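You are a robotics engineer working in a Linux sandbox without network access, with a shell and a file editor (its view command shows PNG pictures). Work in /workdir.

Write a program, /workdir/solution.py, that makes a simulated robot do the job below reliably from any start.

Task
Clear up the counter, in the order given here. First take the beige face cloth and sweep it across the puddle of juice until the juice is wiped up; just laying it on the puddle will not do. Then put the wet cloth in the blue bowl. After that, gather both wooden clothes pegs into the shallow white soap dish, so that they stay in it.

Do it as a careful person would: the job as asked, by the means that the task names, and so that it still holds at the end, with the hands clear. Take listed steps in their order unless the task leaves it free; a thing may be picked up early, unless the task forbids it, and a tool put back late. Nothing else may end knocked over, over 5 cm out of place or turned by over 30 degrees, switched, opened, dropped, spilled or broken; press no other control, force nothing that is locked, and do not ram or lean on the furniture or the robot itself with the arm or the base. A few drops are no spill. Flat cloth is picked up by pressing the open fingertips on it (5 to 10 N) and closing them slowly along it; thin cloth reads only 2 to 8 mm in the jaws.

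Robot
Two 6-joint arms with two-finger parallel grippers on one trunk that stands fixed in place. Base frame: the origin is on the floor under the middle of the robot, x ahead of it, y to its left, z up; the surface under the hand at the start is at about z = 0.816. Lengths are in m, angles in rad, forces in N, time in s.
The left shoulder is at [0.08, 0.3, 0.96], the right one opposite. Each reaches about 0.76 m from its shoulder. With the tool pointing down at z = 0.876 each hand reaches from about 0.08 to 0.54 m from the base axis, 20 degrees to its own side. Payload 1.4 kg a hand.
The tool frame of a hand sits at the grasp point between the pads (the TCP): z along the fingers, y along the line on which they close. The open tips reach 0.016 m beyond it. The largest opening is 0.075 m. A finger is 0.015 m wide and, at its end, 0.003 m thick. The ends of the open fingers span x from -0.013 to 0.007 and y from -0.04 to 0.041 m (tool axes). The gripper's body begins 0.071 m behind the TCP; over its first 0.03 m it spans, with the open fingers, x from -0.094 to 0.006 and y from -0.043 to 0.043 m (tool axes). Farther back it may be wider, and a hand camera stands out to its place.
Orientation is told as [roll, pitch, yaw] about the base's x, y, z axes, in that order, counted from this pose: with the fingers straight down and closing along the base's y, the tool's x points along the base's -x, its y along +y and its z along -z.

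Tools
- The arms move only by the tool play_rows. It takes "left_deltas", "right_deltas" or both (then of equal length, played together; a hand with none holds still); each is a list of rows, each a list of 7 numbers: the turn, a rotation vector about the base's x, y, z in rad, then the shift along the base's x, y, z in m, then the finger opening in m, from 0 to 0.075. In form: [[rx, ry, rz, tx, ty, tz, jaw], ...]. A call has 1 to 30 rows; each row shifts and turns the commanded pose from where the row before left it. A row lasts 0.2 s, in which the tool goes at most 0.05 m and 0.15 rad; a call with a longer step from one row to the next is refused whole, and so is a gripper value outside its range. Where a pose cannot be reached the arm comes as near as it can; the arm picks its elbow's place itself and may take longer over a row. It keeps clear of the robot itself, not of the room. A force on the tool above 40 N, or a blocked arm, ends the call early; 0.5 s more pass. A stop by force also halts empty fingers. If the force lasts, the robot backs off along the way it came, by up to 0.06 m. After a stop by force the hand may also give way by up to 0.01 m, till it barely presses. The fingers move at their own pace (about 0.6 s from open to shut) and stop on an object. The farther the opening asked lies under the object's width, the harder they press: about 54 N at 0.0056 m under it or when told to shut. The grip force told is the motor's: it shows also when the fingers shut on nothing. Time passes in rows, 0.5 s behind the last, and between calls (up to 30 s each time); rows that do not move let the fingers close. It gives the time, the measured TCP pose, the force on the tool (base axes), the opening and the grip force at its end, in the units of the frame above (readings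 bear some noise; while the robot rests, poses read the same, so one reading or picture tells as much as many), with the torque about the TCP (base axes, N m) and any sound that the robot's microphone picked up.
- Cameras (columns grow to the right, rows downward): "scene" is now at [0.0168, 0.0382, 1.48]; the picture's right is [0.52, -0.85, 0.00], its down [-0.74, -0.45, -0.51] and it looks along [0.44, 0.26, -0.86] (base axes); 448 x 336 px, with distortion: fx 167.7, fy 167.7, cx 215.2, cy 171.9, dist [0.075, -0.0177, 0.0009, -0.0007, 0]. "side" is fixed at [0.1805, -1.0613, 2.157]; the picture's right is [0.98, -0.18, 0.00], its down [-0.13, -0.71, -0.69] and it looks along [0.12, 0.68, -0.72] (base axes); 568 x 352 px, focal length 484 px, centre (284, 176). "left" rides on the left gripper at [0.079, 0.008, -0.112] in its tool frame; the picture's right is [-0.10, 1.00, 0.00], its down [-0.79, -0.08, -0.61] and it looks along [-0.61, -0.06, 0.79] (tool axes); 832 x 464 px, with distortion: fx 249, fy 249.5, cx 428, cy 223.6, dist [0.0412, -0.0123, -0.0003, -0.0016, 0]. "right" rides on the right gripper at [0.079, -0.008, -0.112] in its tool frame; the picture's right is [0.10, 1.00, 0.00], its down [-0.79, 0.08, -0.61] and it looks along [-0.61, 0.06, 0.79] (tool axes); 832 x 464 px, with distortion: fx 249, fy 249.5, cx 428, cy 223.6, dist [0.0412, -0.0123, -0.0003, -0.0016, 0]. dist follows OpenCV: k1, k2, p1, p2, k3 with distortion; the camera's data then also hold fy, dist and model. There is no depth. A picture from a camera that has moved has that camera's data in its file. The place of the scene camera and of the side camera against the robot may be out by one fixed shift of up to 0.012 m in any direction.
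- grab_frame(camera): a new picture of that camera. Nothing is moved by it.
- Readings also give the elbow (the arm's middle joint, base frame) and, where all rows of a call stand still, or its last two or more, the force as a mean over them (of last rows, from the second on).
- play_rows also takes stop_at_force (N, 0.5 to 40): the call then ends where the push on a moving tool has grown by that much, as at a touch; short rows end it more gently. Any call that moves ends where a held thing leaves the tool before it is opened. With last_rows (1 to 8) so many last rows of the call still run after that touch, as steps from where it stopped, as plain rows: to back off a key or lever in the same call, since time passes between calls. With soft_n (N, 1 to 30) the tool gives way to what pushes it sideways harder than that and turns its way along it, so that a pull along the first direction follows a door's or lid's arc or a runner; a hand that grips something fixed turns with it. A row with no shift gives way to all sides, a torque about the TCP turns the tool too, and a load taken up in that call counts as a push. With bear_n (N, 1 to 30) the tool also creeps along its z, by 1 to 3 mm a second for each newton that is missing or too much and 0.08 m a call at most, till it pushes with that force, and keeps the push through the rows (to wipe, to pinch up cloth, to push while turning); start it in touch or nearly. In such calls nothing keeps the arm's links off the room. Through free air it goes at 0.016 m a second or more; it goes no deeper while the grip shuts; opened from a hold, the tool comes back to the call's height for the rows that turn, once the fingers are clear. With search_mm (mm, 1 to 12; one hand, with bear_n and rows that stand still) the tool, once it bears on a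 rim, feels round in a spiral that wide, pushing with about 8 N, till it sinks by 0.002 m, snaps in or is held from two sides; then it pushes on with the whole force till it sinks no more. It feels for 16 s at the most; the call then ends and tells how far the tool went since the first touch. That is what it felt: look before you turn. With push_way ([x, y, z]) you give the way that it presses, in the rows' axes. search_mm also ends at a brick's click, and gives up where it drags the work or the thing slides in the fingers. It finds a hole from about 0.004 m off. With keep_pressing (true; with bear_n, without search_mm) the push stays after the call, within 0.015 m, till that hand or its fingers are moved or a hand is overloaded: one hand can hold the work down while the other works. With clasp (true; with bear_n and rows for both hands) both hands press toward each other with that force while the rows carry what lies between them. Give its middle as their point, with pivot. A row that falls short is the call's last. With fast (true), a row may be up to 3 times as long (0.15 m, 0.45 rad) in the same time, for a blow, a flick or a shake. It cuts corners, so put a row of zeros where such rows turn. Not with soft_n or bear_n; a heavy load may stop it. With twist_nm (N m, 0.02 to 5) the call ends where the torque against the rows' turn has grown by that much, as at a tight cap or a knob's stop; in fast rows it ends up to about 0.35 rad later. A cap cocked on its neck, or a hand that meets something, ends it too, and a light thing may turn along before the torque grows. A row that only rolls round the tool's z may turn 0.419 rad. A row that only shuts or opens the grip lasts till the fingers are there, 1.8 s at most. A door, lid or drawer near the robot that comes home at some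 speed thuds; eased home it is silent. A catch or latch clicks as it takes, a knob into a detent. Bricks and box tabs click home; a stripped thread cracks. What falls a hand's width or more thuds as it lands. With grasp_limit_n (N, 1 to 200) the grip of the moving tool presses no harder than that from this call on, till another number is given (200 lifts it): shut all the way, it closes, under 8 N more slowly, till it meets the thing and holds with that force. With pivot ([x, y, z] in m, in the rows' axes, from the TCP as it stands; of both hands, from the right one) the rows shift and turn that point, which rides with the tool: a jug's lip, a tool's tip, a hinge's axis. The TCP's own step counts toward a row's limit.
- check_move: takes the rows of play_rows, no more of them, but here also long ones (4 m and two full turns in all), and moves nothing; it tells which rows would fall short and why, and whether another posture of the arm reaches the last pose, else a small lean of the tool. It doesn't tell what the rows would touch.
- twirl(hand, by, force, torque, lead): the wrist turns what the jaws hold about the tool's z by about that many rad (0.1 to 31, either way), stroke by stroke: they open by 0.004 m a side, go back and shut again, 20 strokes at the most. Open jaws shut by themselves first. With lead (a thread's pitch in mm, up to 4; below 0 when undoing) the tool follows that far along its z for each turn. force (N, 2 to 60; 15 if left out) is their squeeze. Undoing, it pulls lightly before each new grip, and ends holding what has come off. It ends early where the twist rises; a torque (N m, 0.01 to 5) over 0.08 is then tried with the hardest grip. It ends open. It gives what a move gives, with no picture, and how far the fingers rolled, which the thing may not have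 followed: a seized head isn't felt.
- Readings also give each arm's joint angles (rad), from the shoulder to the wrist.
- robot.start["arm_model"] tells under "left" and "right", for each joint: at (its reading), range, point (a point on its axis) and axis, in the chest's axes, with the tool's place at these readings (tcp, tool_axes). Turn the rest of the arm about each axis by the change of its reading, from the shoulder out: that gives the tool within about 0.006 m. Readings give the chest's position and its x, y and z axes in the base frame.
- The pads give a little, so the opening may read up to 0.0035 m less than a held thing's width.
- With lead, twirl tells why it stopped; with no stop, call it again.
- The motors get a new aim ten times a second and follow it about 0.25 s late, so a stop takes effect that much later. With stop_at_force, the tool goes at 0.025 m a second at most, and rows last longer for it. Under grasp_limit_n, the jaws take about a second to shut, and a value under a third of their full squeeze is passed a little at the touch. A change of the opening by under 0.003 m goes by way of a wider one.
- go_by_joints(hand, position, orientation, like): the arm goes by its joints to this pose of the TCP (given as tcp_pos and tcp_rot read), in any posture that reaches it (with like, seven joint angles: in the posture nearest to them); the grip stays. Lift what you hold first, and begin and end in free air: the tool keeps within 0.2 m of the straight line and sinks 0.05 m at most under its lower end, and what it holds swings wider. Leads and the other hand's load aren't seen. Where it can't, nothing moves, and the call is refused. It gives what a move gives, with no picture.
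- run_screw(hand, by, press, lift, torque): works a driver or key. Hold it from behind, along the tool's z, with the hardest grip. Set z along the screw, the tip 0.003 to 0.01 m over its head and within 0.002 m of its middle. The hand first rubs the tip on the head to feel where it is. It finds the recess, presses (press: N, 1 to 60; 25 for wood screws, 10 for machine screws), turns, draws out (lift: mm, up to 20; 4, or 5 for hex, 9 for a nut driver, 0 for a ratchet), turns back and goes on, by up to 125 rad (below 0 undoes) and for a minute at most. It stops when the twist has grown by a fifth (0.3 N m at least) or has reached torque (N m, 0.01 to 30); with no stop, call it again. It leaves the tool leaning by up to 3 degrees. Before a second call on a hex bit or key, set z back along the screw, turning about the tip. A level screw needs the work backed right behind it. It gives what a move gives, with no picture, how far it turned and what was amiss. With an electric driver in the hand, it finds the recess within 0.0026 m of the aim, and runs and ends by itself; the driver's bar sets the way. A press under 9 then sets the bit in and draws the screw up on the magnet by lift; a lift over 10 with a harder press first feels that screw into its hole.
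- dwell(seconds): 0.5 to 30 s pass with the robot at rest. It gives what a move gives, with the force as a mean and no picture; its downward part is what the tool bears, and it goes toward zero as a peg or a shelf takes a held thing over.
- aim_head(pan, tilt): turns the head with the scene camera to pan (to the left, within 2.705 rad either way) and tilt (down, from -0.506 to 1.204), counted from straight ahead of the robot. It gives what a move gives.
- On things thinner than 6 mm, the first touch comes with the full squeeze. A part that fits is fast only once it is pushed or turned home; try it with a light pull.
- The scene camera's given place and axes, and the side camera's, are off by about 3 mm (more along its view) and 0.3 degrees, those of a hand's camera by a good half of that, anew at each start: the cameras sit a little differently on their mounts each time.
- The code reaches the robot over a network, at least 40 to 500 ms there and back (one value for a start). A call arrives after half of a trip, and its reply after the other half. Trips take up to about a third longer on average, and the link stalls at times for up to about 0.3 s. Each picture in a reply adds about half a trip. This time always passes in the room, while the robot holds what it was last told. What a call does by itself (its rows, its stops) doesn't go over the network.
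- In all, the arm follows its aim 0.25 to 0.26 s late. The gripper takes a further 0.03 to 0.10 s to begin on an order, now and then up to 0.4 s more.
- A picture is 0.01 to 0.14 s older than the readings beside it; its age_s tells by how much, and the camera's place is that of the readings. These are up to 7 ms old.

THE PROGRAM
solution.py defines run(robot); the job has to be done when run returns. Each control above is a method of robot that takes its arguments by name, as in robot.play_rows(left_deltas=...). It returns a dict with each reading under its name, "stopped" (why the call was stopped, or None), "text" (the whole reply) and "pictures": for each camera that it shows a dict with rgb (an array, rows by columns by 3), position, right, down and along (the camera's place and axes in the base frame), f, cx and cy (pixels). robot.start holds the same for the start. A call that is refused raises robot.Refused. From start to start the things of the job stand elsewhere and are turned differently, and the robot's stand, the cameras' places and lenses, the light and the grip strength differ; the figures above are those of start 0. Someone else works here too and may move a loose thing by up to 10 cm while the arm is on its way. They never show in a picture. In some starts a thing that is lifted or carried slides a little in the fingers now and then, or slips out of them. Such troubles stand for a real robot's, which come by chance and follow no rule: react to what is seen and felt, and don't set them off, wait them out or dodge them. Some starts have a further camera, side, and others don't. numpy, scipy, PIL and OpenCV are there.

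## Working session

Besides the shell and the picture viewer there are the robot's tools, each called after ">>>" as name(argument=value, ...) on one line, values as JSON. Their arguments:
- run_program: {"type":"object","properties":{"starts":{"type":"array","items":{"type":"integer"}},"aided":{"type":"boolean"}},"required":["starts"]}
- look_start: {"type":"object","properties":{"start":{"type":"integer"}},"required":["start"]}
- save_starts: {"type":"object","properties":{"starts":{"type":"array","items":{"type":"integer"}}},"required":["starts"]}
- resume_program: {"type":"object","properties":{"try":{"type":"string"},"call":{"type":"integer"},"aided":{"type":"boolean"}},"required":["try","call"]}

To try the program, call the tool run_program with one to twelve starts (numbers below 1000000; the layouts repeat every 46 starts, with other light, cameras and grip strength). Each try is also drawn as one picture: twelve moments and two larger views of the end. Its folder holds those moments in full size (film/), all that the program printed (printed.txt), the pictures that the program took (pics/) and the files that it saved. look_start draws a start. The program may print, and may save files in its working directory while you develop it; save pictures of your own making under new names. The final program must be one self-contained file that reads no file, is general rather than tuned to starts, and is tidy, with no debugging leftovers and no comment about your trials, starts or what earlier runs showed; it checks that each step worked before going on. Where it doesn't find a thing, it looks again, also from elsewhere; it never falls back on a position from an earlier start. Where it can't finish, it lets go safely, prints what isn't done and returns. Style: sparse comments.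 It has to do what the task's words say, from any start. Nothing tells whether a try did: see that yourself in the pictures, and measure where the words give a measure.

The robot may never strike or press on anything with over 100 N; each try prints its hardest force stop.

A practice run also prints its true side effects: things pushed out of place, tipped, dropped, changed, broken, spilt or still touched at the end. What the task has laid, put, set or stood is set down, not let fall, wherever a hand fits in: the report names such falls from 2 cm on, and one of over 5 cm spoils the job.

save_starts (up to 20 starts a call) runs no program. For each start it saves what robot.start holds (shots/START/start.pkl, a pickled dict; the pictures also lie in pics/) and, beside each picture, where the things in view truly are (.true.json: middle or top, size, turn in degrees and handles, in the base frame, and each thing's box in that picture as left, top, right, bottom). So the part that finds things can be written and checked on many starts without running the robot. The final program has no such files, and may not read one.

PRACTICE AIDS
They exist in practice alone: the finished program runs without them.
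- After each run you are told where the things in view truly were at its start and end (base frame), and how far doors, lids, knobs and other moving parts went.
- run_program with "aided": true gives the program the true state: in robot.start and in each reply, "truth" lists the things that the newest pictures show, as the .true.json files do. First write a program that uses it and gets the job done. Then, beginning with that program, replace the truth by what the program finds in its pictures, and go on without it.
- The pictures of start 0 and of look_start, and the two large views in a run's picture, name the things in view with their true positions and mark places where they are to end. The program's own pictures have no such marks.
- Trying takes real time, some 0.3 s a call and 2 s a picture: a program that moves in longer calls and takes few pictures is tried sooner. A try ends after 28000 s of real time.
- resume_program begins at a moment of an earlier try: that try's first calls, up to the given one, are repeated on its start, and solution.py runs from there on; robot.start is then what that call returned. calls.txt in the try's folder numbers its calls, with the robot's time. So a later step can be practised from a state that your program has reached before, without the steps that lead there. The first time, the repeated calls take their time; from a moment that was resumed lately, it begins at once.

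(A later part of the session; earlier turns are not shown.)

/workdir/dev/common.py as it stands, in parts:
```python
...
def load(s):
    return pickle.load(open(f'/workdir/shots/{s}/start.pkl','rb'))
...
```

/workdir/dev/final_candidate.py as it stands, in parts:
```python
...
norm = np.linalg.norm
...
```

>>> run_program(starts=[1108,1109,1110,1111,1112,1113,1114,1115,1116,1117,1118,1119])

```text
start 1108: the program ran to its end; ended at 210 s after 86 calls; force stops 0; side effects: none; picture: runs/043_start1108/film.png
truly, at the start (base frame, m): face cloth middle [0.715, 0.278, 0.82]; small plastic bowl middle [0.519, 0.01, 0.852], turned 179.0 degrees; clothes peg middle [0.42, 0.303, 0.821], turned 99.0 degrees; soap dish middle [0.524, 0.421, 0.828], turned 178.0 degrees; clothes peg middle [0.39, -0.021, 0.821], turned -55.0 degrees; top towel drawer middle [0.543, 0.194, 0.657], slid to 0.0 (shut 0.0, open 0.4); nail brush middle [0.68, 0.08, 0.833], turned -5.0 degrees; sponge middle [0.68, -0.03, 0.832]; left cupboard door middle [0.359, -0.291, 0.443], turned to 0.0 degrees (shut 0.0, open 95.0)
truly, at the end (base frame, m): face cloth middle [0.518, 0.011, 0.847]; small plastic bowl middle [0.519, 0.01, 0.852], turned 179.0 degrees; clothes peg middle [0.527, 0.415, 0.83], turned -178.0 degrees; soap dish middle [0.524, 0.423, 0.828], turned 177.0 degrees; clothes peg middle [0.518, 0.449, 0.829], turned 6.0 degrees; nail brush middle [0.68, 0.08, 0.833], turned -5.0 degrees; sponge middle [0.68, -0.03, 0.832]; left cupboard door middle [0.359, -0.291, 0.443], turned to 0.0 degrees (shut 0.0, open 95.0); top towel drawer middle [0.543, 0.194, 0.657], slid to 0.0 (shut 0.0, open 0.4)
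truly, parts that move: top towel drawer slides from 0 (shut) to 400 (open) mm: 0 at the start, 0 to 0 on the way, 0 at the end; left cupboard door turns from 0 (shut) to 95 (open) degrees: 0 at the start, 0 to 0 on the way, 0 at the end; shower gel bottle flip lid turns from 0 (shut) to 150 (open) degrees: -0 at the start, -0 to -0 on the way, -0 at the end; conditioner bottle flip lid turns from 0 (shut) to 150 (open) degrees: -0 at the start, -0 to -0 on the way, -0 at the end; cream cleaner flip lid turns from 0 (shut) to 150 (open) degrees: -0 at the start, -0 to -0 on the way, -0 at the end; second towel drawer slides from 0 (shut) to 400 (open) mm: 0 at the start, 0 to 0 on the way, 0 at the end

start 1109: the program ran to its end; ended at 202 s after 83 calls; force stops 0; side effects: none; picture: runs/043_start1109/film.png
truly, at the start (base frame, m): face cloth middle [0.715, 0.278, 0.82]; small plastic bowl middle [0.425, -0.043, 0.852], turned 91.0 degrees; clothes peg middle [0.406, 0.226, 0.821], turned 31.0 degrees; soap dish middle [0.469, 0.325, 0.828], turned 9.0 degrees; clothes peg middle [0.424, 0.131, 0.821], turned 5.0 degrees; top towel drawer middle [0.543, 0.194, 0.657], slid to 0.0 (shut 0.0, open 0.4); nail brush middle [0.68, 0.08, 0.833], turned -5.0 degrees; sponge middle [0.68, -0.03, 0.832]; left cupboard door middle [0.359, -0.291, 0.443], turned to 0.0 degrees (shut 0.0, open 95.0)
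truly, at the end (base frame, m): face cloth middle [0.429, -0.045, 0.847]; small plastic bowl middle [0.425, -0.043, 0.852], turned 91.0 degrees; clothes peg middle [0.462, 0.343, 0.83], turned 4.0 degrees; soap dish middle [0.468, 0.325, 0.828], turned 8.0 degrees; clothes peg middle [0.466, 0.314, 0.83], turned 3.0 degrees; sponge middle [0.68, -0.03, 0.832]; nail brush middle [0.68, 0.08, 0.833], turned -5.0 degrees; left cupboard door middle [0.359, -0.291, 0.443], turned to 0.0 degrees (shut 0.0, open 95.0)
truly, parts that move: top towel drawer slides from 0 (shut) to 400 (open) mm: 0 at the start, 0 to 0 on the way, 0 at the end; left cupboard door turns from 0 (shut) to 95 (open) degrees: 0 at the start, 0 to 0 on the way, 0 at the end; shower gel bottle flip lid turns from 0 (shut) to 150 (open) degrees: -0 at the start, -0 to -0 on the way, -0 at the end; conditioner bottle flip lid turns from 0 (shut) to 150 (open) degrees: -0 at the start, -0 to -0 on the way, -0 at the end; cream cleaner flip lid turns from 0 (shut) to 150 (open) degrees: -0 at the start, -0 to -0 on the way, -0 at the end; second towel drawer slides from 0 (shut) to 400 (open) mm: 0 at the start, 0 to 0 on the way, 0 at the end; spray bottle trigger turns from 0 (shut) to 20 (open) degrees: -0 at the start, -0 to -0 on the way, -0 at the end

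start 1110: the program ran to its end; ended at 242 s after 96 calls; force stops 0; side effects: none; picture: runs/043_start1110/film.png
truly, at the start (base frame, m): face cloth middle [0.765, 0.278, 0.82]; small plastic bowl middle [0.508, -0.031, 0.852], turned 85.0 degrees; clothes peg middle [0.466, 0.155, 0.821], turned 87.0 degrees; soap dish middle [0.515, 0.372, 0.828], turned -68.0 degrees; clothes peg middle [0.4, 0.211, 0.821], turned 88.0 degrees; top towel drawer middle [0.593, 0.194, 0.657], slid to 0.0 (shut 0.0, open 0.4); nail brush middle [0.73, 0.08, 0.833], turned -5.0 degrees; sponge middle [0.73, -0.03, 0.832]; left cupboard door middle [0.409, -0.291, 0.443], turned to 0.0 degrees (shut 0.0, open 95.0)
truly, at the end (base frame, m): face cloth middle [0.504, -0.039, 0.851]; small plastic bowl middle [0.508, -0.031, 0.852], turned 85.0 degrees; clothes peg middle [0.51, 0.381, 0.83], turned -88.0 degrees; soap dish middle [0.521, 0.373, 0.828], turned -69.0 degrees; clothes peg middle [0.54, 0.372, 0.83], turned 94.0 degrees; sponge middle [0.73, -0.03, 0.832]; nail brush middle [0.73, 0.08, 0.833], turned -5.0 degrees; left cupboard door middle [0.409, -0.291, 0.443], turned to 0.0 degrees (shut 0.0, open 95.0)
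truly, parts that move: top towel drawer slides from 0 (shut) to 400 (open) mm: 0 at the start, 0 to 0 on the way, 0 at the end; left cupboard door turns from 0 (shut) to 95 (open) degrees: 0 at the start, 0 to 0 on the way, 0 at the end; shower gel bottle flip lid turns from 0 (shut) to 150 (open) degrees: -0 at the start, -0 to -0 on the way, -0 at the end; second towel drawer slides from 0 (shut) to 400 (open) mm: 0 at the start, 0 to 0 on the way, 0 at the end; conditioner bottle flip lid turns from 0 (shut) to 150 (open) degrees: -0 at the start, -0 to -0 on the way, -0 at the end; cream cleaner flip lid turns from 0 (shut) to 150 (open) degrees: -0 at the start, -0 to -0 on the way, -0 at the end; spray bottle trigger turns from 0 (shut) to 20 (open) degrees: -0 at the start, -0 to -0 on the way, -0 at the end
Setback: the fingers did not shut on the peg alone

start 1111: the program ran to its end; ended at 179 s after 80 calls; force stops 0; side effects: none; picture: runs/043_start1111/film.png
truly, at the start (base frame, m): face cloth middle [0.765, 0.328, 0.82]; small plastic bowl middle [0.519, -0.015, 0.852], turned -67.0 degrees; clothes peg middle [0.457, 0.227, 0.821], turned 88.0 degrees; soap dish middle [0.563, 0.373, 0.828], turned -152.0 degrees; clothes peg middle [0.548, 0.16, 0.821], turned -18.0 degrees; top towel drawer middle [0.593, 0.244, 0.657], slid to 0.0 (shut 0.0, open 0.4); nail brush middle [0.73, 0.13, 0.833], turned -5.0 degrees; sponge middle [0.73, 0.02, 0.832]; left cupboard door middle [0.409, -0.241, 0.443], turned to 0.0 degrees (shut 0.0, open 95.0)
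truly, at the end (base frame, m): face cloth middle [0.515, -0.021, 0.848]; small plastic bowl middle [0.519, -0.015, 0.852], turned -67.0 degrees; clothes peg middle [0.571, 0.362, 0.83], turned -172.0 degrees; soap dish middle [0.563, 0.373, 0.828], turned -152.0 degrees; clothes peg middle [0.56, 0.386, 0.83], turned 8.0 degrees; nail brush middle [0.73, 0.13, 0.833], turned -5.0 degrees; left cupboard door middle [0.409, -0.241, 0.443], turned to 0.0 degrees (shut 0.0, open 95.0)
truly, parts that move: top towel drawer slides from 0 (shut) to 400 (open) mm: 0 at the start, 0 to 0 on the way, 0 at the end; left cupboard door turns from 0 (shut) to 95 (open) degrees: 0 at the start, 0 to 0 on the way, 0 at the end; shower gel bottle flip lid turns from 0 (shut) to 150 (open) degrees: -0 at the start, -0 to -0 on the way, -0 at the end; conditioner bottle flip lid turns from 0 (shut) to 150 (open) degrees: -0 at the start, -0 to -0 on the way, -0 at the end; cream cleaner flip lid turns from 0 (shut) to 150 (open) degrees: -0 at the start, -0 to -0 on the way, -0 at the end; second towel drawer slides from 0 (shut) to 400 (open) mm: 0 at the start, 0 to 0 on the way, 0 at the end

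start 1112: the program ran to its end; ended at 240 s after 85 calls; force stops 0; side effects: none; picture: runs/043_start1112/film.png
truly, at the start (base frame, m): face cloth middle [0.765, 0.328, 0.82]; small plastic bowl middle [0.495, -0.056, 0.852], turned 1.0 degrees; clothes peg middle [0.425, 0.256, 0.821], turned 104.0 degrees; soap dish middle [0.459, 0.39, 0.828], turned -82.0 degrees; clothes peg middle [0.405, 0.092, 0.821], turned -152.0 degrees; top towel drawer middle [0.593, 0.244, 0.657], slid to 0.0 (shut 0.0, open 0.4); nail brush middle [0.73, 0.13, 0.833], turned -5.0 degrees; sponge middle [0.73, 0.02, 0.832]; left cupboard door middle [0.409, -0.241, 0.443], turned to 0.0 degrees (shut 0.0, open 95.0)
truly, at the end (base frame, m): face cloth middle [0.495, -0.056, 0.847]; small plastic bowl middle [0.495, -0.056, 0.852], turned 1.0 degrees; clothes peg middle [0.454, 0.392, 0.83], turned -96.0 degrees; soap dish middle [0.462, 0.39, 0.828], turned -83.0 degrees; clothes peg middle [0.482, 0.386, 0.83], turned -96.0 degrees; nail brush middle [0.73, 0.13, 0.833], turned -5.0 degrees; left cupboard door middle [0.409, -0.241, 0.443], turned to 0.0 degrees (shut 0.0, open 95.0)
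truly, parts that move: top towel drawer slides from 0 (shut) to 400 (open) mm: 0 at the start, 0 to 0 on the way, 0 at the end; left cupboard door turns from 0 (shut) to 95 (open) degrees: 0 at the start, 0 to 0 on the way, 0 at the end; shower gel bottle flip lid turns from 0 (shut) to 150 (open) degrees: -0 at the start, -0 to -0 on the way, -0 at the end; conditioner bottle flip lid turns from 0 (shut) to 150 (open) degrees: -0 at the start, -0 to -0 on the way, -0 at the end; cream cleaner flip lid turns from 0 (shut) to 150 (open) degrees: -0 at the start, -0 to -0 on the way, -0 at the end; second towel drawer slides from 0 (shut) to 400 (open) mm: 0 at the start, 0 to 0 on the way, 0 at the end

start 1113: the program ran to its end; ended at 251 s after 94 calls; force stops 0; side effects: none; picture: runs/043_start1113/film.png
truly, at the start (base frame, m): face cloth middle [0.715, 0.378, 0.82]; small plastic bowl middle [0.468, -0.014, 0.852], turned 165.0 degrees; clothes peg middle [0.478, 0.369, 0.821], turned 9.0 degrees; soap dish middle [0.5, 0.486, 0.828], turned -94.0 degrees; clothes peg middle [0.397, 0.269, 0.821], turned 55.0 degrees; top towel drawer middle [0.543, 0.294, 0.657], slid to 0.0 (shut 0.0, open 0.4); nail brush middle [0.68, 0.18, 0.833], turned -5.0 degrees; sponge middle [0.68, 0.07, 0.832]
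truly, at the end (base frame, m): face cloth middle [0.47, -0.012, 0.848]; small plastic bowl middle [0.468, -0.014, 0.852], turned 165.0 degrees; clothes peg middle [0.49, 0.49, 0.83], turned 69.0 degrees; soap dish middle [0.501, 0.486, 0.828], turned -95.0 degrees; clothes peg middle [0.522, 0.473, 0.83], turned 71.0 degrees; nail brush middle [0.68, 0.18, 0.833], turned -5.0 degrees; sponge middle [0.68, 0.07, 0.832]
truly, parts that move: top towel drawer slides from 0 (shut) to 400 (open) mm: 0 at the start, 0 to 0 on the way, 0 at the end; shower gel bottle flip lid turns from 0 (shut) to 150 (open) degrees: -0 at the start, -0 to -0 on the way, -0 at the end; conditioner bottle flip lid turns from 0 (shut) to 150 (open) degrees: -0 at the start, -0 to -0 on the way, -0 at the end; cream cleaner flip lid turns from 0 (shut) to 150 (open) degrees: -0 at the start, -0 to -0 on the way, -0 at the end; second towel drawer slides from 0 (shut) to 400 (open) mm: 0 at the start, 0 to 0 on the way, 0 at the end

start 1114: the program ran to its end; ended at 198 s after 81 calls; force stops 0; side effects: none; picture: runs/043_start1114/film.png
truly, at the start (base frame, m): face cloth middle [0.765, 0.328, 0.82]; small plastic bowl middle [0.526, -0.022, 0.852], turned -3.0 degrees; clothes peg middle [0.409, 0.218, 0.821], turned 40.0 degrees; soap dish middle [0.49, 0.403, 0.828], turned 154.0 degrees; clothes peg middle [0.446, 0.127, 0.821], turned -89.0 degrees; top towel drawer middle [0.593, 0.244, 0.657], slid to 0.0 (shut 0.0, open 0.4); nail brush middle [0.73, 0.13, 0.833], turned -5.0 degrees; sponge middle [0.73, 0.02, 0.832]; left cupboard door middle [0.409, -0.241, 0.443], turned to 0.0 degrees (shut 0.0, open 95.0)
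truly, at the end (base frame, m): face cloth middle [0.516, -0.029, 0.848]; small plastic bowl middle [0.526, -0.022, 0.852], turned -3.0 degrees; clothes peg middle [0.494, 0.426, 0.83], turned -16.0 degrees; soap dish middle [0.489, 0.403, 0.828], turned 154.0 degrees; clothes peg middle [0.487, 0.393, 0.83], turned -16.0 degrees; nail brush middle [0.73, 0.13, 0.833], turned -5.0 degrees; left cupboard door middle [0.409, -0.241, 0.443], turned to 0.0 degrees (shut 0.0, open 95.0)
truly, parts that move: top towel drawer slides from 0 (shut) to 400 (open) mm: 0 at the start, 0 to 0 on the way, 0 at the end; left cupboard door turns from 0 (shut) to 95 (open) degrees: 0 at the start, 0 to 0 on the way, 0 at the end; shower gel bottle flip lid turns from 0 (shut) to 150 (open) degrees: -0 at the start, -0 to -0 on the way, -0 at the end; conditioner bottle flip lid turns from 0 (shut) to 150 (open) degrees: -0 at the start, -0 to -0 on the way, -0 at the end; second towel drawer slides from 0 (shut) to 400 (open) mm: 0 at the start, 0 to 0 on the way, 0 at the end; cream cleaner flip lid turns from 0 (shut) to 150 (open) degrees: -0 at the start, -0 to -0 on the way, -0 at the end

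start 1115: the program ran to its end; ended at 195 s after 75 calls; force stops 0; side effects: none; picture: runs/043_start1115/film.png
truly, at the start (base frame, m): face cloth middle [0.765, 0.378, 0.82]; small plastic bowl middle [0.507, 0.03, 0.852], turned 97.0 degrees; clothes peg middle [0.427, 0.313, 0.821], turned 56.0 degrees; soap dish middle [0.528, 0.505, 0.828], turned -96.0 degrees; clothes peg middle [0.511, 0.212, 0.821], turned -176.0 degrees; top towel drawer middle [0.593, 0.294, 0.657], slid to 0.0 (shut 0.0, open 0.4); nail brush middle [0.73, 0.18, 0.833], turned -5.0 degrees; sponge middle [0.73, 0.07, 0.832]
truly, at the end (base frame, m): face cloth middle [0.498, 0.032, 0.85]; small plastic bowl middle [0.507, 0.03, 0.852], turned 97.0 degrees; clothes peg middle [0.529, 0.497, 0.83], turned 93.0 degrees; soap dish middle [0.535, 0.501, 0.828], turned -93.0 degrees; clothes peg middle [0.559, 0.495, 0.829], turned -94.0 degrees; nail brush middle [0.73, 0.18, 0.833], turned -5.0 degrees; sponge middle [0.73, 0.07, 0.832]
truly, parts that move: top towel drawer slides from 0 (shut) to 400 (open) mm: 0 at the start, 0 to 0 on the way, 0 at the end; shower gel bottle flip lid turns from 0 (shut) to 150 (open) degrees: -0 at the start, -0 to -0 on the way, -0 at the end; conditioner bottle flip lid turns from 0 (shut) to 150 (open) degrees: -0 at the start, -0 to -0 on the way, -0 at the end; cream cleaner flip lid turns from 0 (shut) to 150 (open) degrees: -0 at the start, -0 to -0 on the way, -0 at the end; second towel drawer slides from 0 (shut) to 400 (open) mm: 0 at the start, 0 to 0 on the way, 0 at the end

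start 1116: the program ran to its end; ended at 197 s after 81 calls; force stops 0; side effects: none; picture: runs/043_start1116/film.png
truly, at the start (base frame, m): face cloth middle [0.715, 0.378, 0.82]; small plastic bowl middle [0.452, 0.013, 0.852], turned -71.0 degrees; clothes peg middle [0.379, 0.379, 0.821], turned 21.0 degrees; soap dish middle [0.455, 0.513, 0.828], turned 73.0 degrees; clothes peg middle [0.452, 0.168, 0.821], turned -53.0 degrees; top towel drawer middle [0.543, 0.294, 0.657], slid to 0.0 (shut 0.0, open 0.4); nail brush middle [0.68, 0.18, 0.833], turned -5.0 degrees; sponge middle [0.68, 0.07, 0.832]
truly, at the end (base frame, m): face cloth middle [0.452, 0.008, 0.848]; small plastic bowl middle [0.452, 0.013, 0.852], turned -72.0 degrees; clothes peg middle [0.441, 0.508, 0.831], turned 57.0 degrees; soap dish middle [0.454, 0.514, 0.828], turned 73.0 degrees; clothes peg middle [0.473, 0.497, 0.83], turned 63.0 degrees; nail brush middle [0.68, 0.18, 0.833], turned -5.0 degrees; sponge middle [0.68, 0.07, 0.832]
truly, parts that move: top towel drawer slides from 0 (shut) to 400 (open) mm: 0 at the start, 0 to 0 on the way, 0 at the end; shower gel bottle flip lid turns from 0 (shut) to 150 (open) degrees: -0 at the start, -0 to -0 on the way, -0 at the end; conditioner bottle flip lid turns from 0 (shut) to 150 (open) degrees: -0 at the start, -0 to -0 on the way, -0 at the end; cream cleaner flip lid turns from 0 (shut) to 150 (open) degrees: -0 at the start, -0 to -0 on the way, -0 at the end; second towel drawer slides from 0 (shut) to 400 (open) mm: 0 at the start, 0 to 0 on the way, 0 at the end; spray bottle trigger turns from 0 (shut) to 20 (open) degrees: -0 at the start, -0 to -0 on the way, -0 at the end

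start 1117: the program ran to its end; ended at 202 s after 81 calls; force stops 0; side effects: none; picture: runs/043_start1117/film.png
truly, at the start (base frame, m): face cloth middle [0.765, 0.328, 0.82]; small plastic bowl middle [0.541, -0.021, 0.852], turned 18.0 degrees; clothes peg middle [0.425, 0.325, 0.821], turned -139.0 degrees; soap dish middle [0.426, 0.435, 0.828], turned 88.0 degrees; clothes peg middle [0.411, 0.208, 0.821], turned -54.0 degrees; top towel drawer middle [0.593, 0.244, 0.657], slid to 0.0 (shut 0.0, open 0.4); nail brush middle [0.73, 0.13, 0.833], turned -5.0 degrees; sponge middle [0.73, 0.02, 0.832]; left cupboard door middle [0.409, -0.241, 0.443], turned to 0.0 degrees (shut 0.0, open 95.0)
truly, at the end (base frame, m): face cloth middle [0.543, -0.015, 0.848]; small plastic bowl middle [0.541, -0.021, 0.852], turned 18.0 degrees; clothes peg middle [0.41, 0.421, 0.83], turned -89.0 degrees; soap dish middle [0.426, 0.434, 0.828], turned 88.0 degrees; clothes peg middle [0.438, 0.417, 0.83], turned 79.0 degrees; nail brush middle [0.73, 0.13, 0.833], turned -5.0 degrees; left cupboard door middle [0.409, -0.241, 0.443], turned to 0.0 degrees (shut 0.0, open 95.0)
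truly, parts that move: top towel drawer slides from 0 (shut) to 400 (open) mm: 0 at the start, 0 to 0 on the way, 0 at the end; left cupboard door turns from 0 (shut) to 95 (open) degrees: 0 at the start, 0 to 0 on the way, 0 at the end; shower gel bottle flip lid turns from 0 (shut) to 150 (open) degrees: -0 at the start, -0 to -0 on the way, -0 at the end; conditioner bottle flip lid turns from 0 (shut) to 150 (open) degrees: -0 at the start, -0 to -0 on the way, -0 at the end; cream cleaner flip lid turns from 0 (shut) to 150 (open) degrees: -0 at the start, -0 to -0 on the way, -0 at the end; second towel drawer slides from 0 (shut) to 400 (open) mm: 0 at the start, 0 to 0 on the way, 0 at the end

start 1118: the program ran to its end; ended at 200 s after 80 calls; force stops 0; side effects: none; picture: runs/043_start1118/film.png
truly, at the start (base frame, m): face cloth middle [0.765, 0.278, 0.82]; small plastic bowl middle [0.51, -0.093, 0.852], turned -45.0 degrees; clothes peg middle [0.429, 0.173, 0.821], turned -164.0 degrees; soap dish middle [0.446, 0.352, 0.828], turned 3.0 degrees; clothes peg middle [0.42, 0.105, 0.821], turned 87.0 degrees; top towel drawer middle [0.593, 0.194, 0.657], slid to 0.0 (shut 0.0, open 0.4); nail brush middle [0.73, 0.08, 0.833], turned -5.0 degrees; sponge middle [0.73, -0.03, 0.832]; left cupboard door middle [0.409, -0.291, 0.443], turned to 0.0 degrees (shut 0.0, open 95.0)
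truly, at the end (base frame, m): face cloth middle [0.517, -0.104, 0.849]; small plastic bowl middle [0.51, -0.093, 0.852], turned -45.0 degrees; clothes peg middle [0.445, 0.338, 0.83], turned -173.0 degrees; soap dish middle [0.446, 0.352, 0.828], turned 4.0 degrees; clothes peg middle [0.446, 0.364, 0.83], turned -172.0 degrees; sponge middle [0.73, -0.03, 0.832]; nail brush middle [0.73, 0.08, 0.833], turned -5.0 degrees; left cupboard door middle [0.409, -0.291, 0.443], turned to 0.0 degrees (shut 0.0, open 95.0)
truly, parts that move: top towel drawer slides from 0 (shut) to 400 (open) mm: 0 at the start, 0 to 0 on the way, 0 at the end; left cupboard door turns from 0 (shut) to 95 (open) degrees: 0 at the start, 0 to 0 on the way, 0 at the end; shower gel bottle flip lid turns from 0 (shut) to 150 (open) degrees: -0 at the start, -0 to -0 on the way, -0 at the end; conditioner bottle flip lid turns from 0 (shut) to 150 (open) degrees: -0 at the start, -0 to -0 on the way, -0 at the end; cream cleaner flip lid turns from 0 (shut) to 150 (open) degrees: -0 at the start, -0 to -0 on the way, -0 at the end; second towel drawer slides from 0 (shut) to 400 (open) mm: 0 at the start, 0 to 0 on the way, 0 at the end; spray bottle trigger turns from 0 (shut) to 20 (open) degrees: -0 at the start, -0 to -0 on the way, -0 at the end

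start 1119: the program ran to its end; ended at 225 s after 86 calls; force stops 0; side effects: none; picture: runs/043_start1119/film.png
truly, at the start (base frame, m): face cloth middle [0.715, 0.278, 0.82]; small plastic bowl middle [0.475, -0.107, 0.852], turned -40.0 degrees; clothes peg middle [0.396, 0.281, 0.821], turned -171.0 degrees; soap dish middle [0.427, 0.414, 0.828], turned 34.0 degrees; clothes peg middle [0.34, 0.139, 0.821], turned -76.0 degrees; top towel drawer middle [0.543, 0.194, 0.657], slid to 0.0 (shut 0.0, open 0.4); nail brush middle [0.68, 0.08, 0.833], turned -5.0 degrees; sponge middle [0.68, -0.03, 0.832]; left cupboard door middle [0.359, -0.291, 0.443], turned to 0.0 degrees (shut 0.0, open 95.0)
truly, at the end (base frame, m): face cloth middle [0.474, -0.094, 0.85]; small plastic bowl middle [0.475, -0.107, 0.852], turned -40.0 degrees; clothes peg middle [0.425, 0.403, 0.83], turned -169.0 degrees; soap dish middle [0.426, 0.414, 0.828], turned 34.0 degrees; clothes peg middle [0.422, 0.431, 0.83], turned 11.0 degrees; sponge middle [0.68, -0.03, 0.832]; nail brush middle [0.68, 0.08, 0.833], turned -5.0 degrees; left cupboard door middle [0.359, -0.291, 0.443], turned to 0.0 degrees (shut 0.0, open 95.0); top towel drawer middle [0.543, 0.194, 0.657], slid to 0.0 (shut 0.0, open 0.4)
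truly, parts that move: top towel drawer slides from 0 (shut) to 400 (open) mm: 0 at the start, 0 to 0 on the way, 0 at the end; left cupboard door turns from 0 (shut) to 95 (open) degrees: 0 at the start, 0 to 0 on the way, 0 at the end; shower gel bottle flip lid turns from 0 (shut) to 150 (open) degrees: -0 at the start, -0 to -0 on the way, -0 at the end; conditioner bottle flip lid turns from 0 (shut) to 150 (open) degrees: -0 at the start, -0 to -0 on the way, -0 at the end; cream cleaner flip lid turns from 0 (shut) to 150 (open) degrees: -0 at the start, -0 to -0 on the way, -0 at the end; second towel drawer slides from 0 (shut) to 400 (open) mm: 0 at the start, 0 to 0 on the way, 0 at the end; spray bottle trigger turns from 0 (shut) to 20 (open) degrees: -0 at the start, -0 to -0 on the way, -0 at the end
Setback: the fingers did not shut on the peg alone
```

```bash
cd /workdir; cat > dev/ba.py <<'E'
import cv2, numpy as np, glob, sys, json
ds=sorted(d for p in sys.argv[2:] for d in glob.glob('/workdir/runs/'+p+'*'))
tiles=[]
for d in ds:
    fs=[f for f in sorted(glob.glob(d+'/pics/*_left.png')) if not f.endswith('000_left.png')]
    first=fs[1]
    p0=np.array(json.load(open(first[:-4]+'.json'))['position'])
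    same=[f for f in fs[2:] if np.linalg.norm(np.array(json.load(open(f[:-4]+'.json'))['position'])-p0)<0.02]
    row=[]
    for f in (first,same[-1]):
        im=cv2.imread(f)[0:260,180:680].copy()
        im=np.clip(im.astype(float)*175/np.median(im),0,255).astype(np.uint8)
        cv2.putText(im,d[-4:]+' '+f[-12:-9]+(' last' if f==fs[-1] else ''),(5,250),0,0.6,(0,255,255),2)
        row.append(im)
    tiles.append(np.hstack(row))
if len(tiles)%2: tiles.append(np.zeros_like(tiles[0]))
cv2.imwrite(sys.argv[1],np.vstack([np.hstack(tiles[i:i+2]) for i in range(0,len(tiles),2)]))
E
python3 dev/ba.py dev/a.png 043_
```

```text
(no output)
```

View /workdir/dev/a.png

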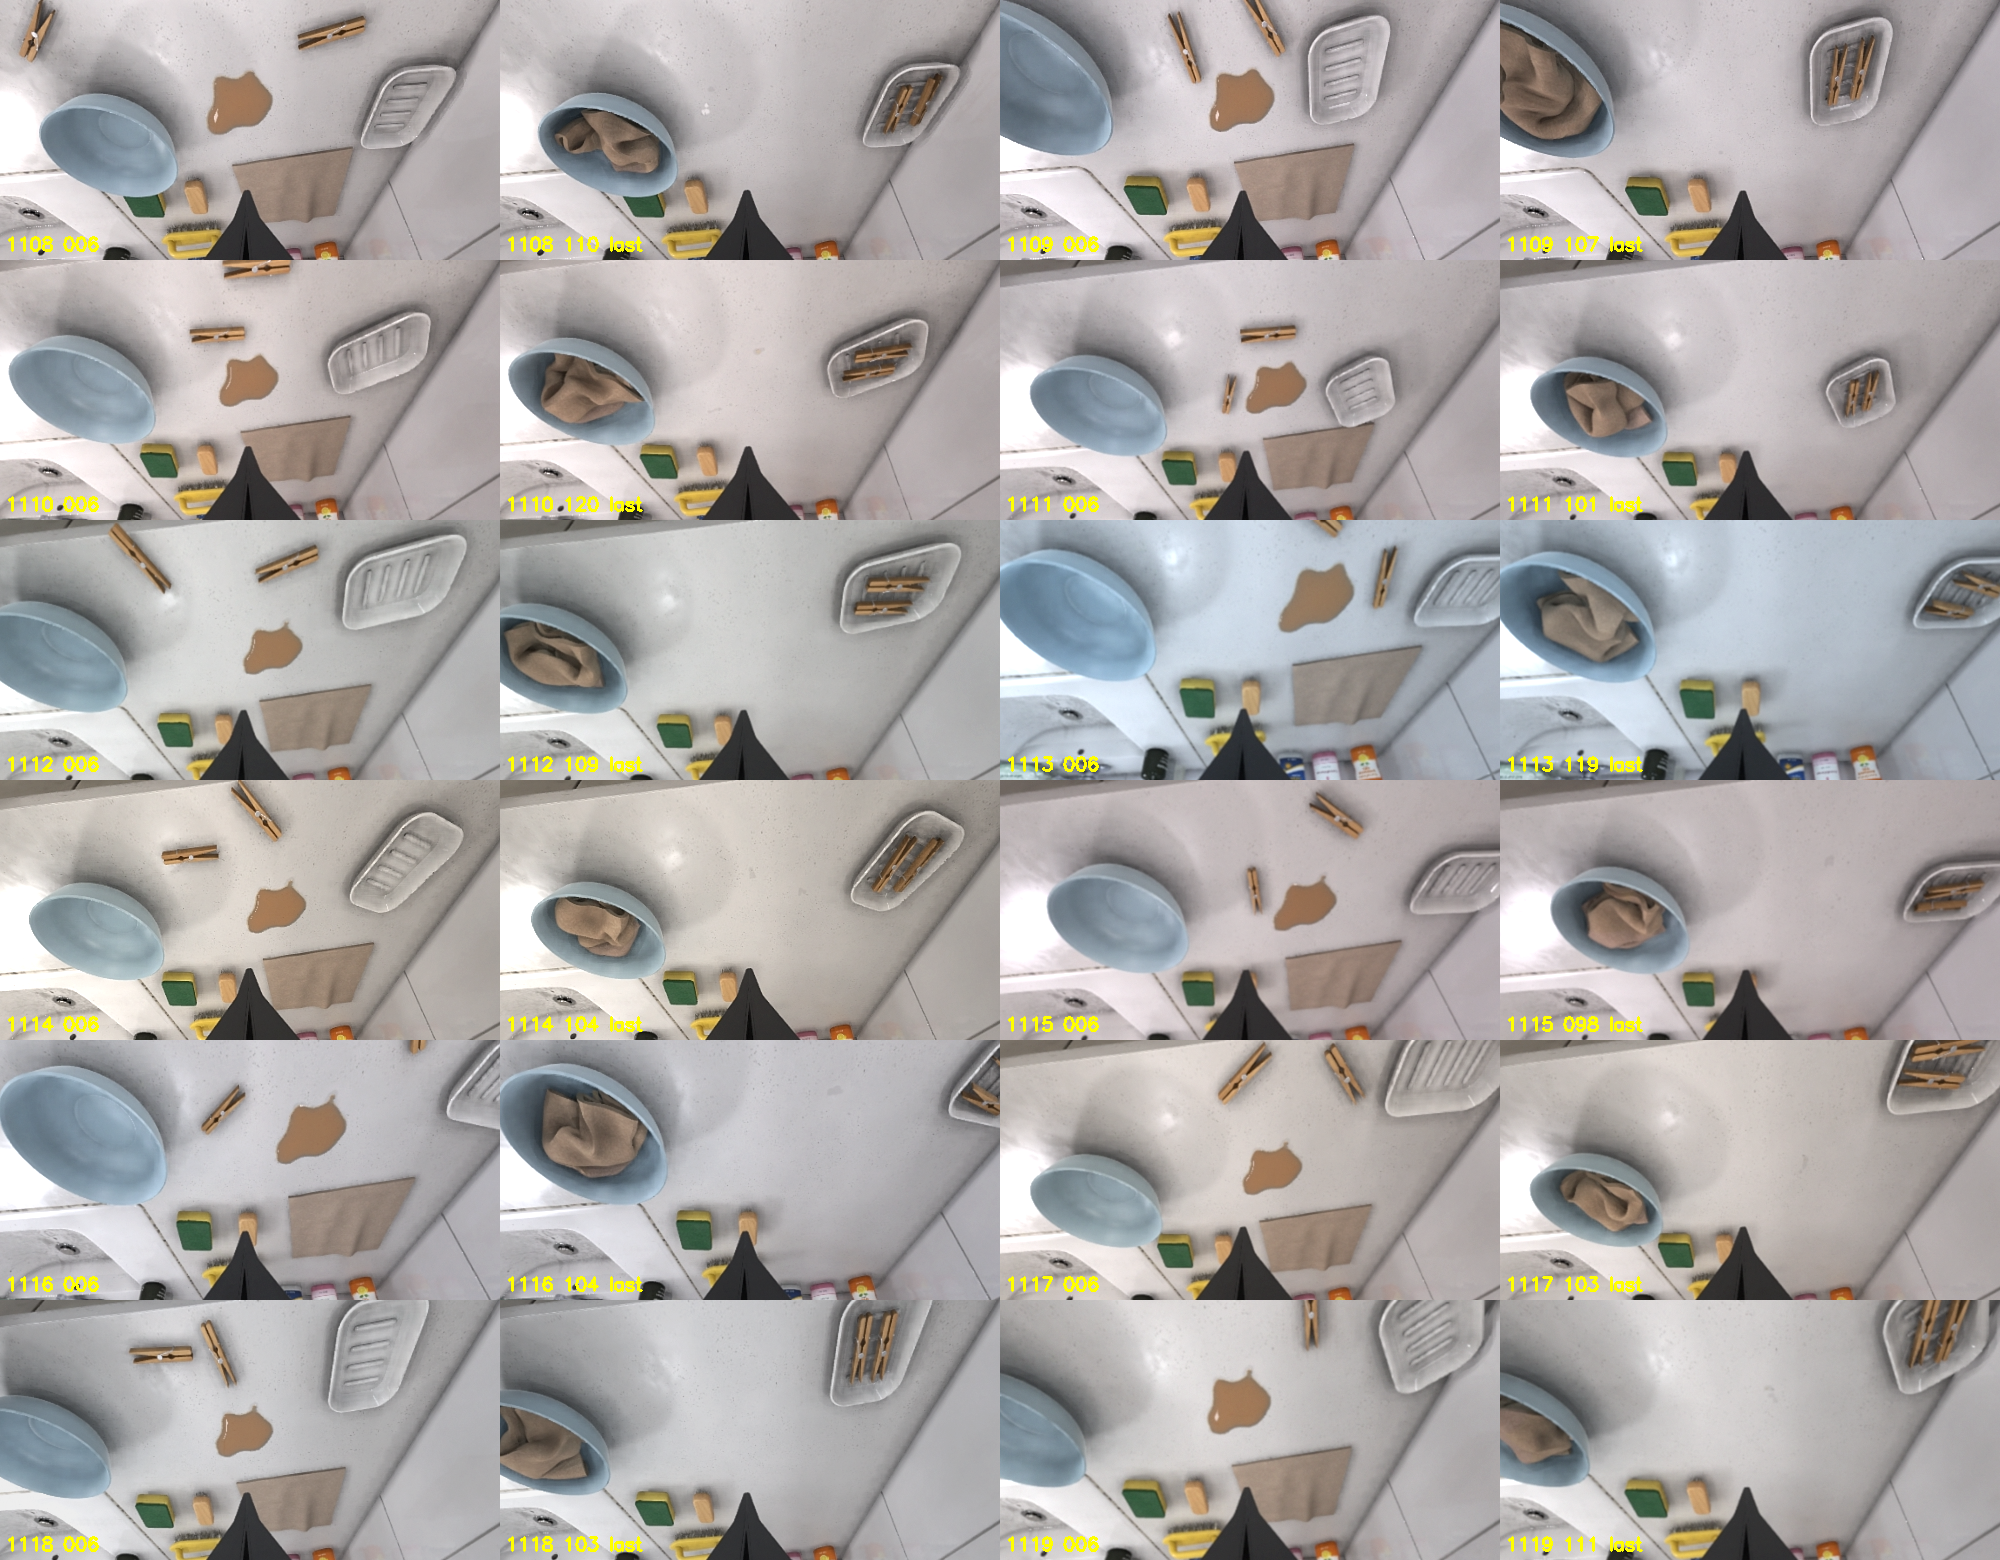

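```bash
cd /workdir; cat > dev/seq.py <<'E'
import cv2, numpy as np, glob, sys
d=glob.glob('/workdir/runs/'+sys.argv[1])[0]; a,b=int(sys.argv[2]),int(sys.argv[3])
fs=[f for f in sorted(glob.glob(d+'/pics/*_left.png')) if a<=int(f[-12:-9])<=b]
ims=[]
for f in fs:
    im=cv2.resize(cv2.imread(f)[0:300,100:760],None,fx=0.6,fy=0.6,interpolation=cv2.INTER_AREA)
    cv2.putText(im,d[-4:]+' '+f[-12:-9],(5,170),0,0.6,(0,255,255),2); ims.append(im)
ims+=[np.zeros_like(ims[0])]*(-len(ims)%5)
cv2.imwrite(sys.argv[4],np.vstack([np.hstack(ims[i:i+5]) for i in range(0,len(ims),5)]))
E
python3 dev/seq.py 043_start1110 50 200 dev/a.png; python3 dev/seq.py 043_start1119 45 200 dev/b.png; python3 -c "
import cv2,numpy as np
cv2.imwrite('dev/a.png',np.vstack([cv2.imread('dev/a.png'),cv2.imread('dev/b.png')]))"
```

```text
(no output)
```

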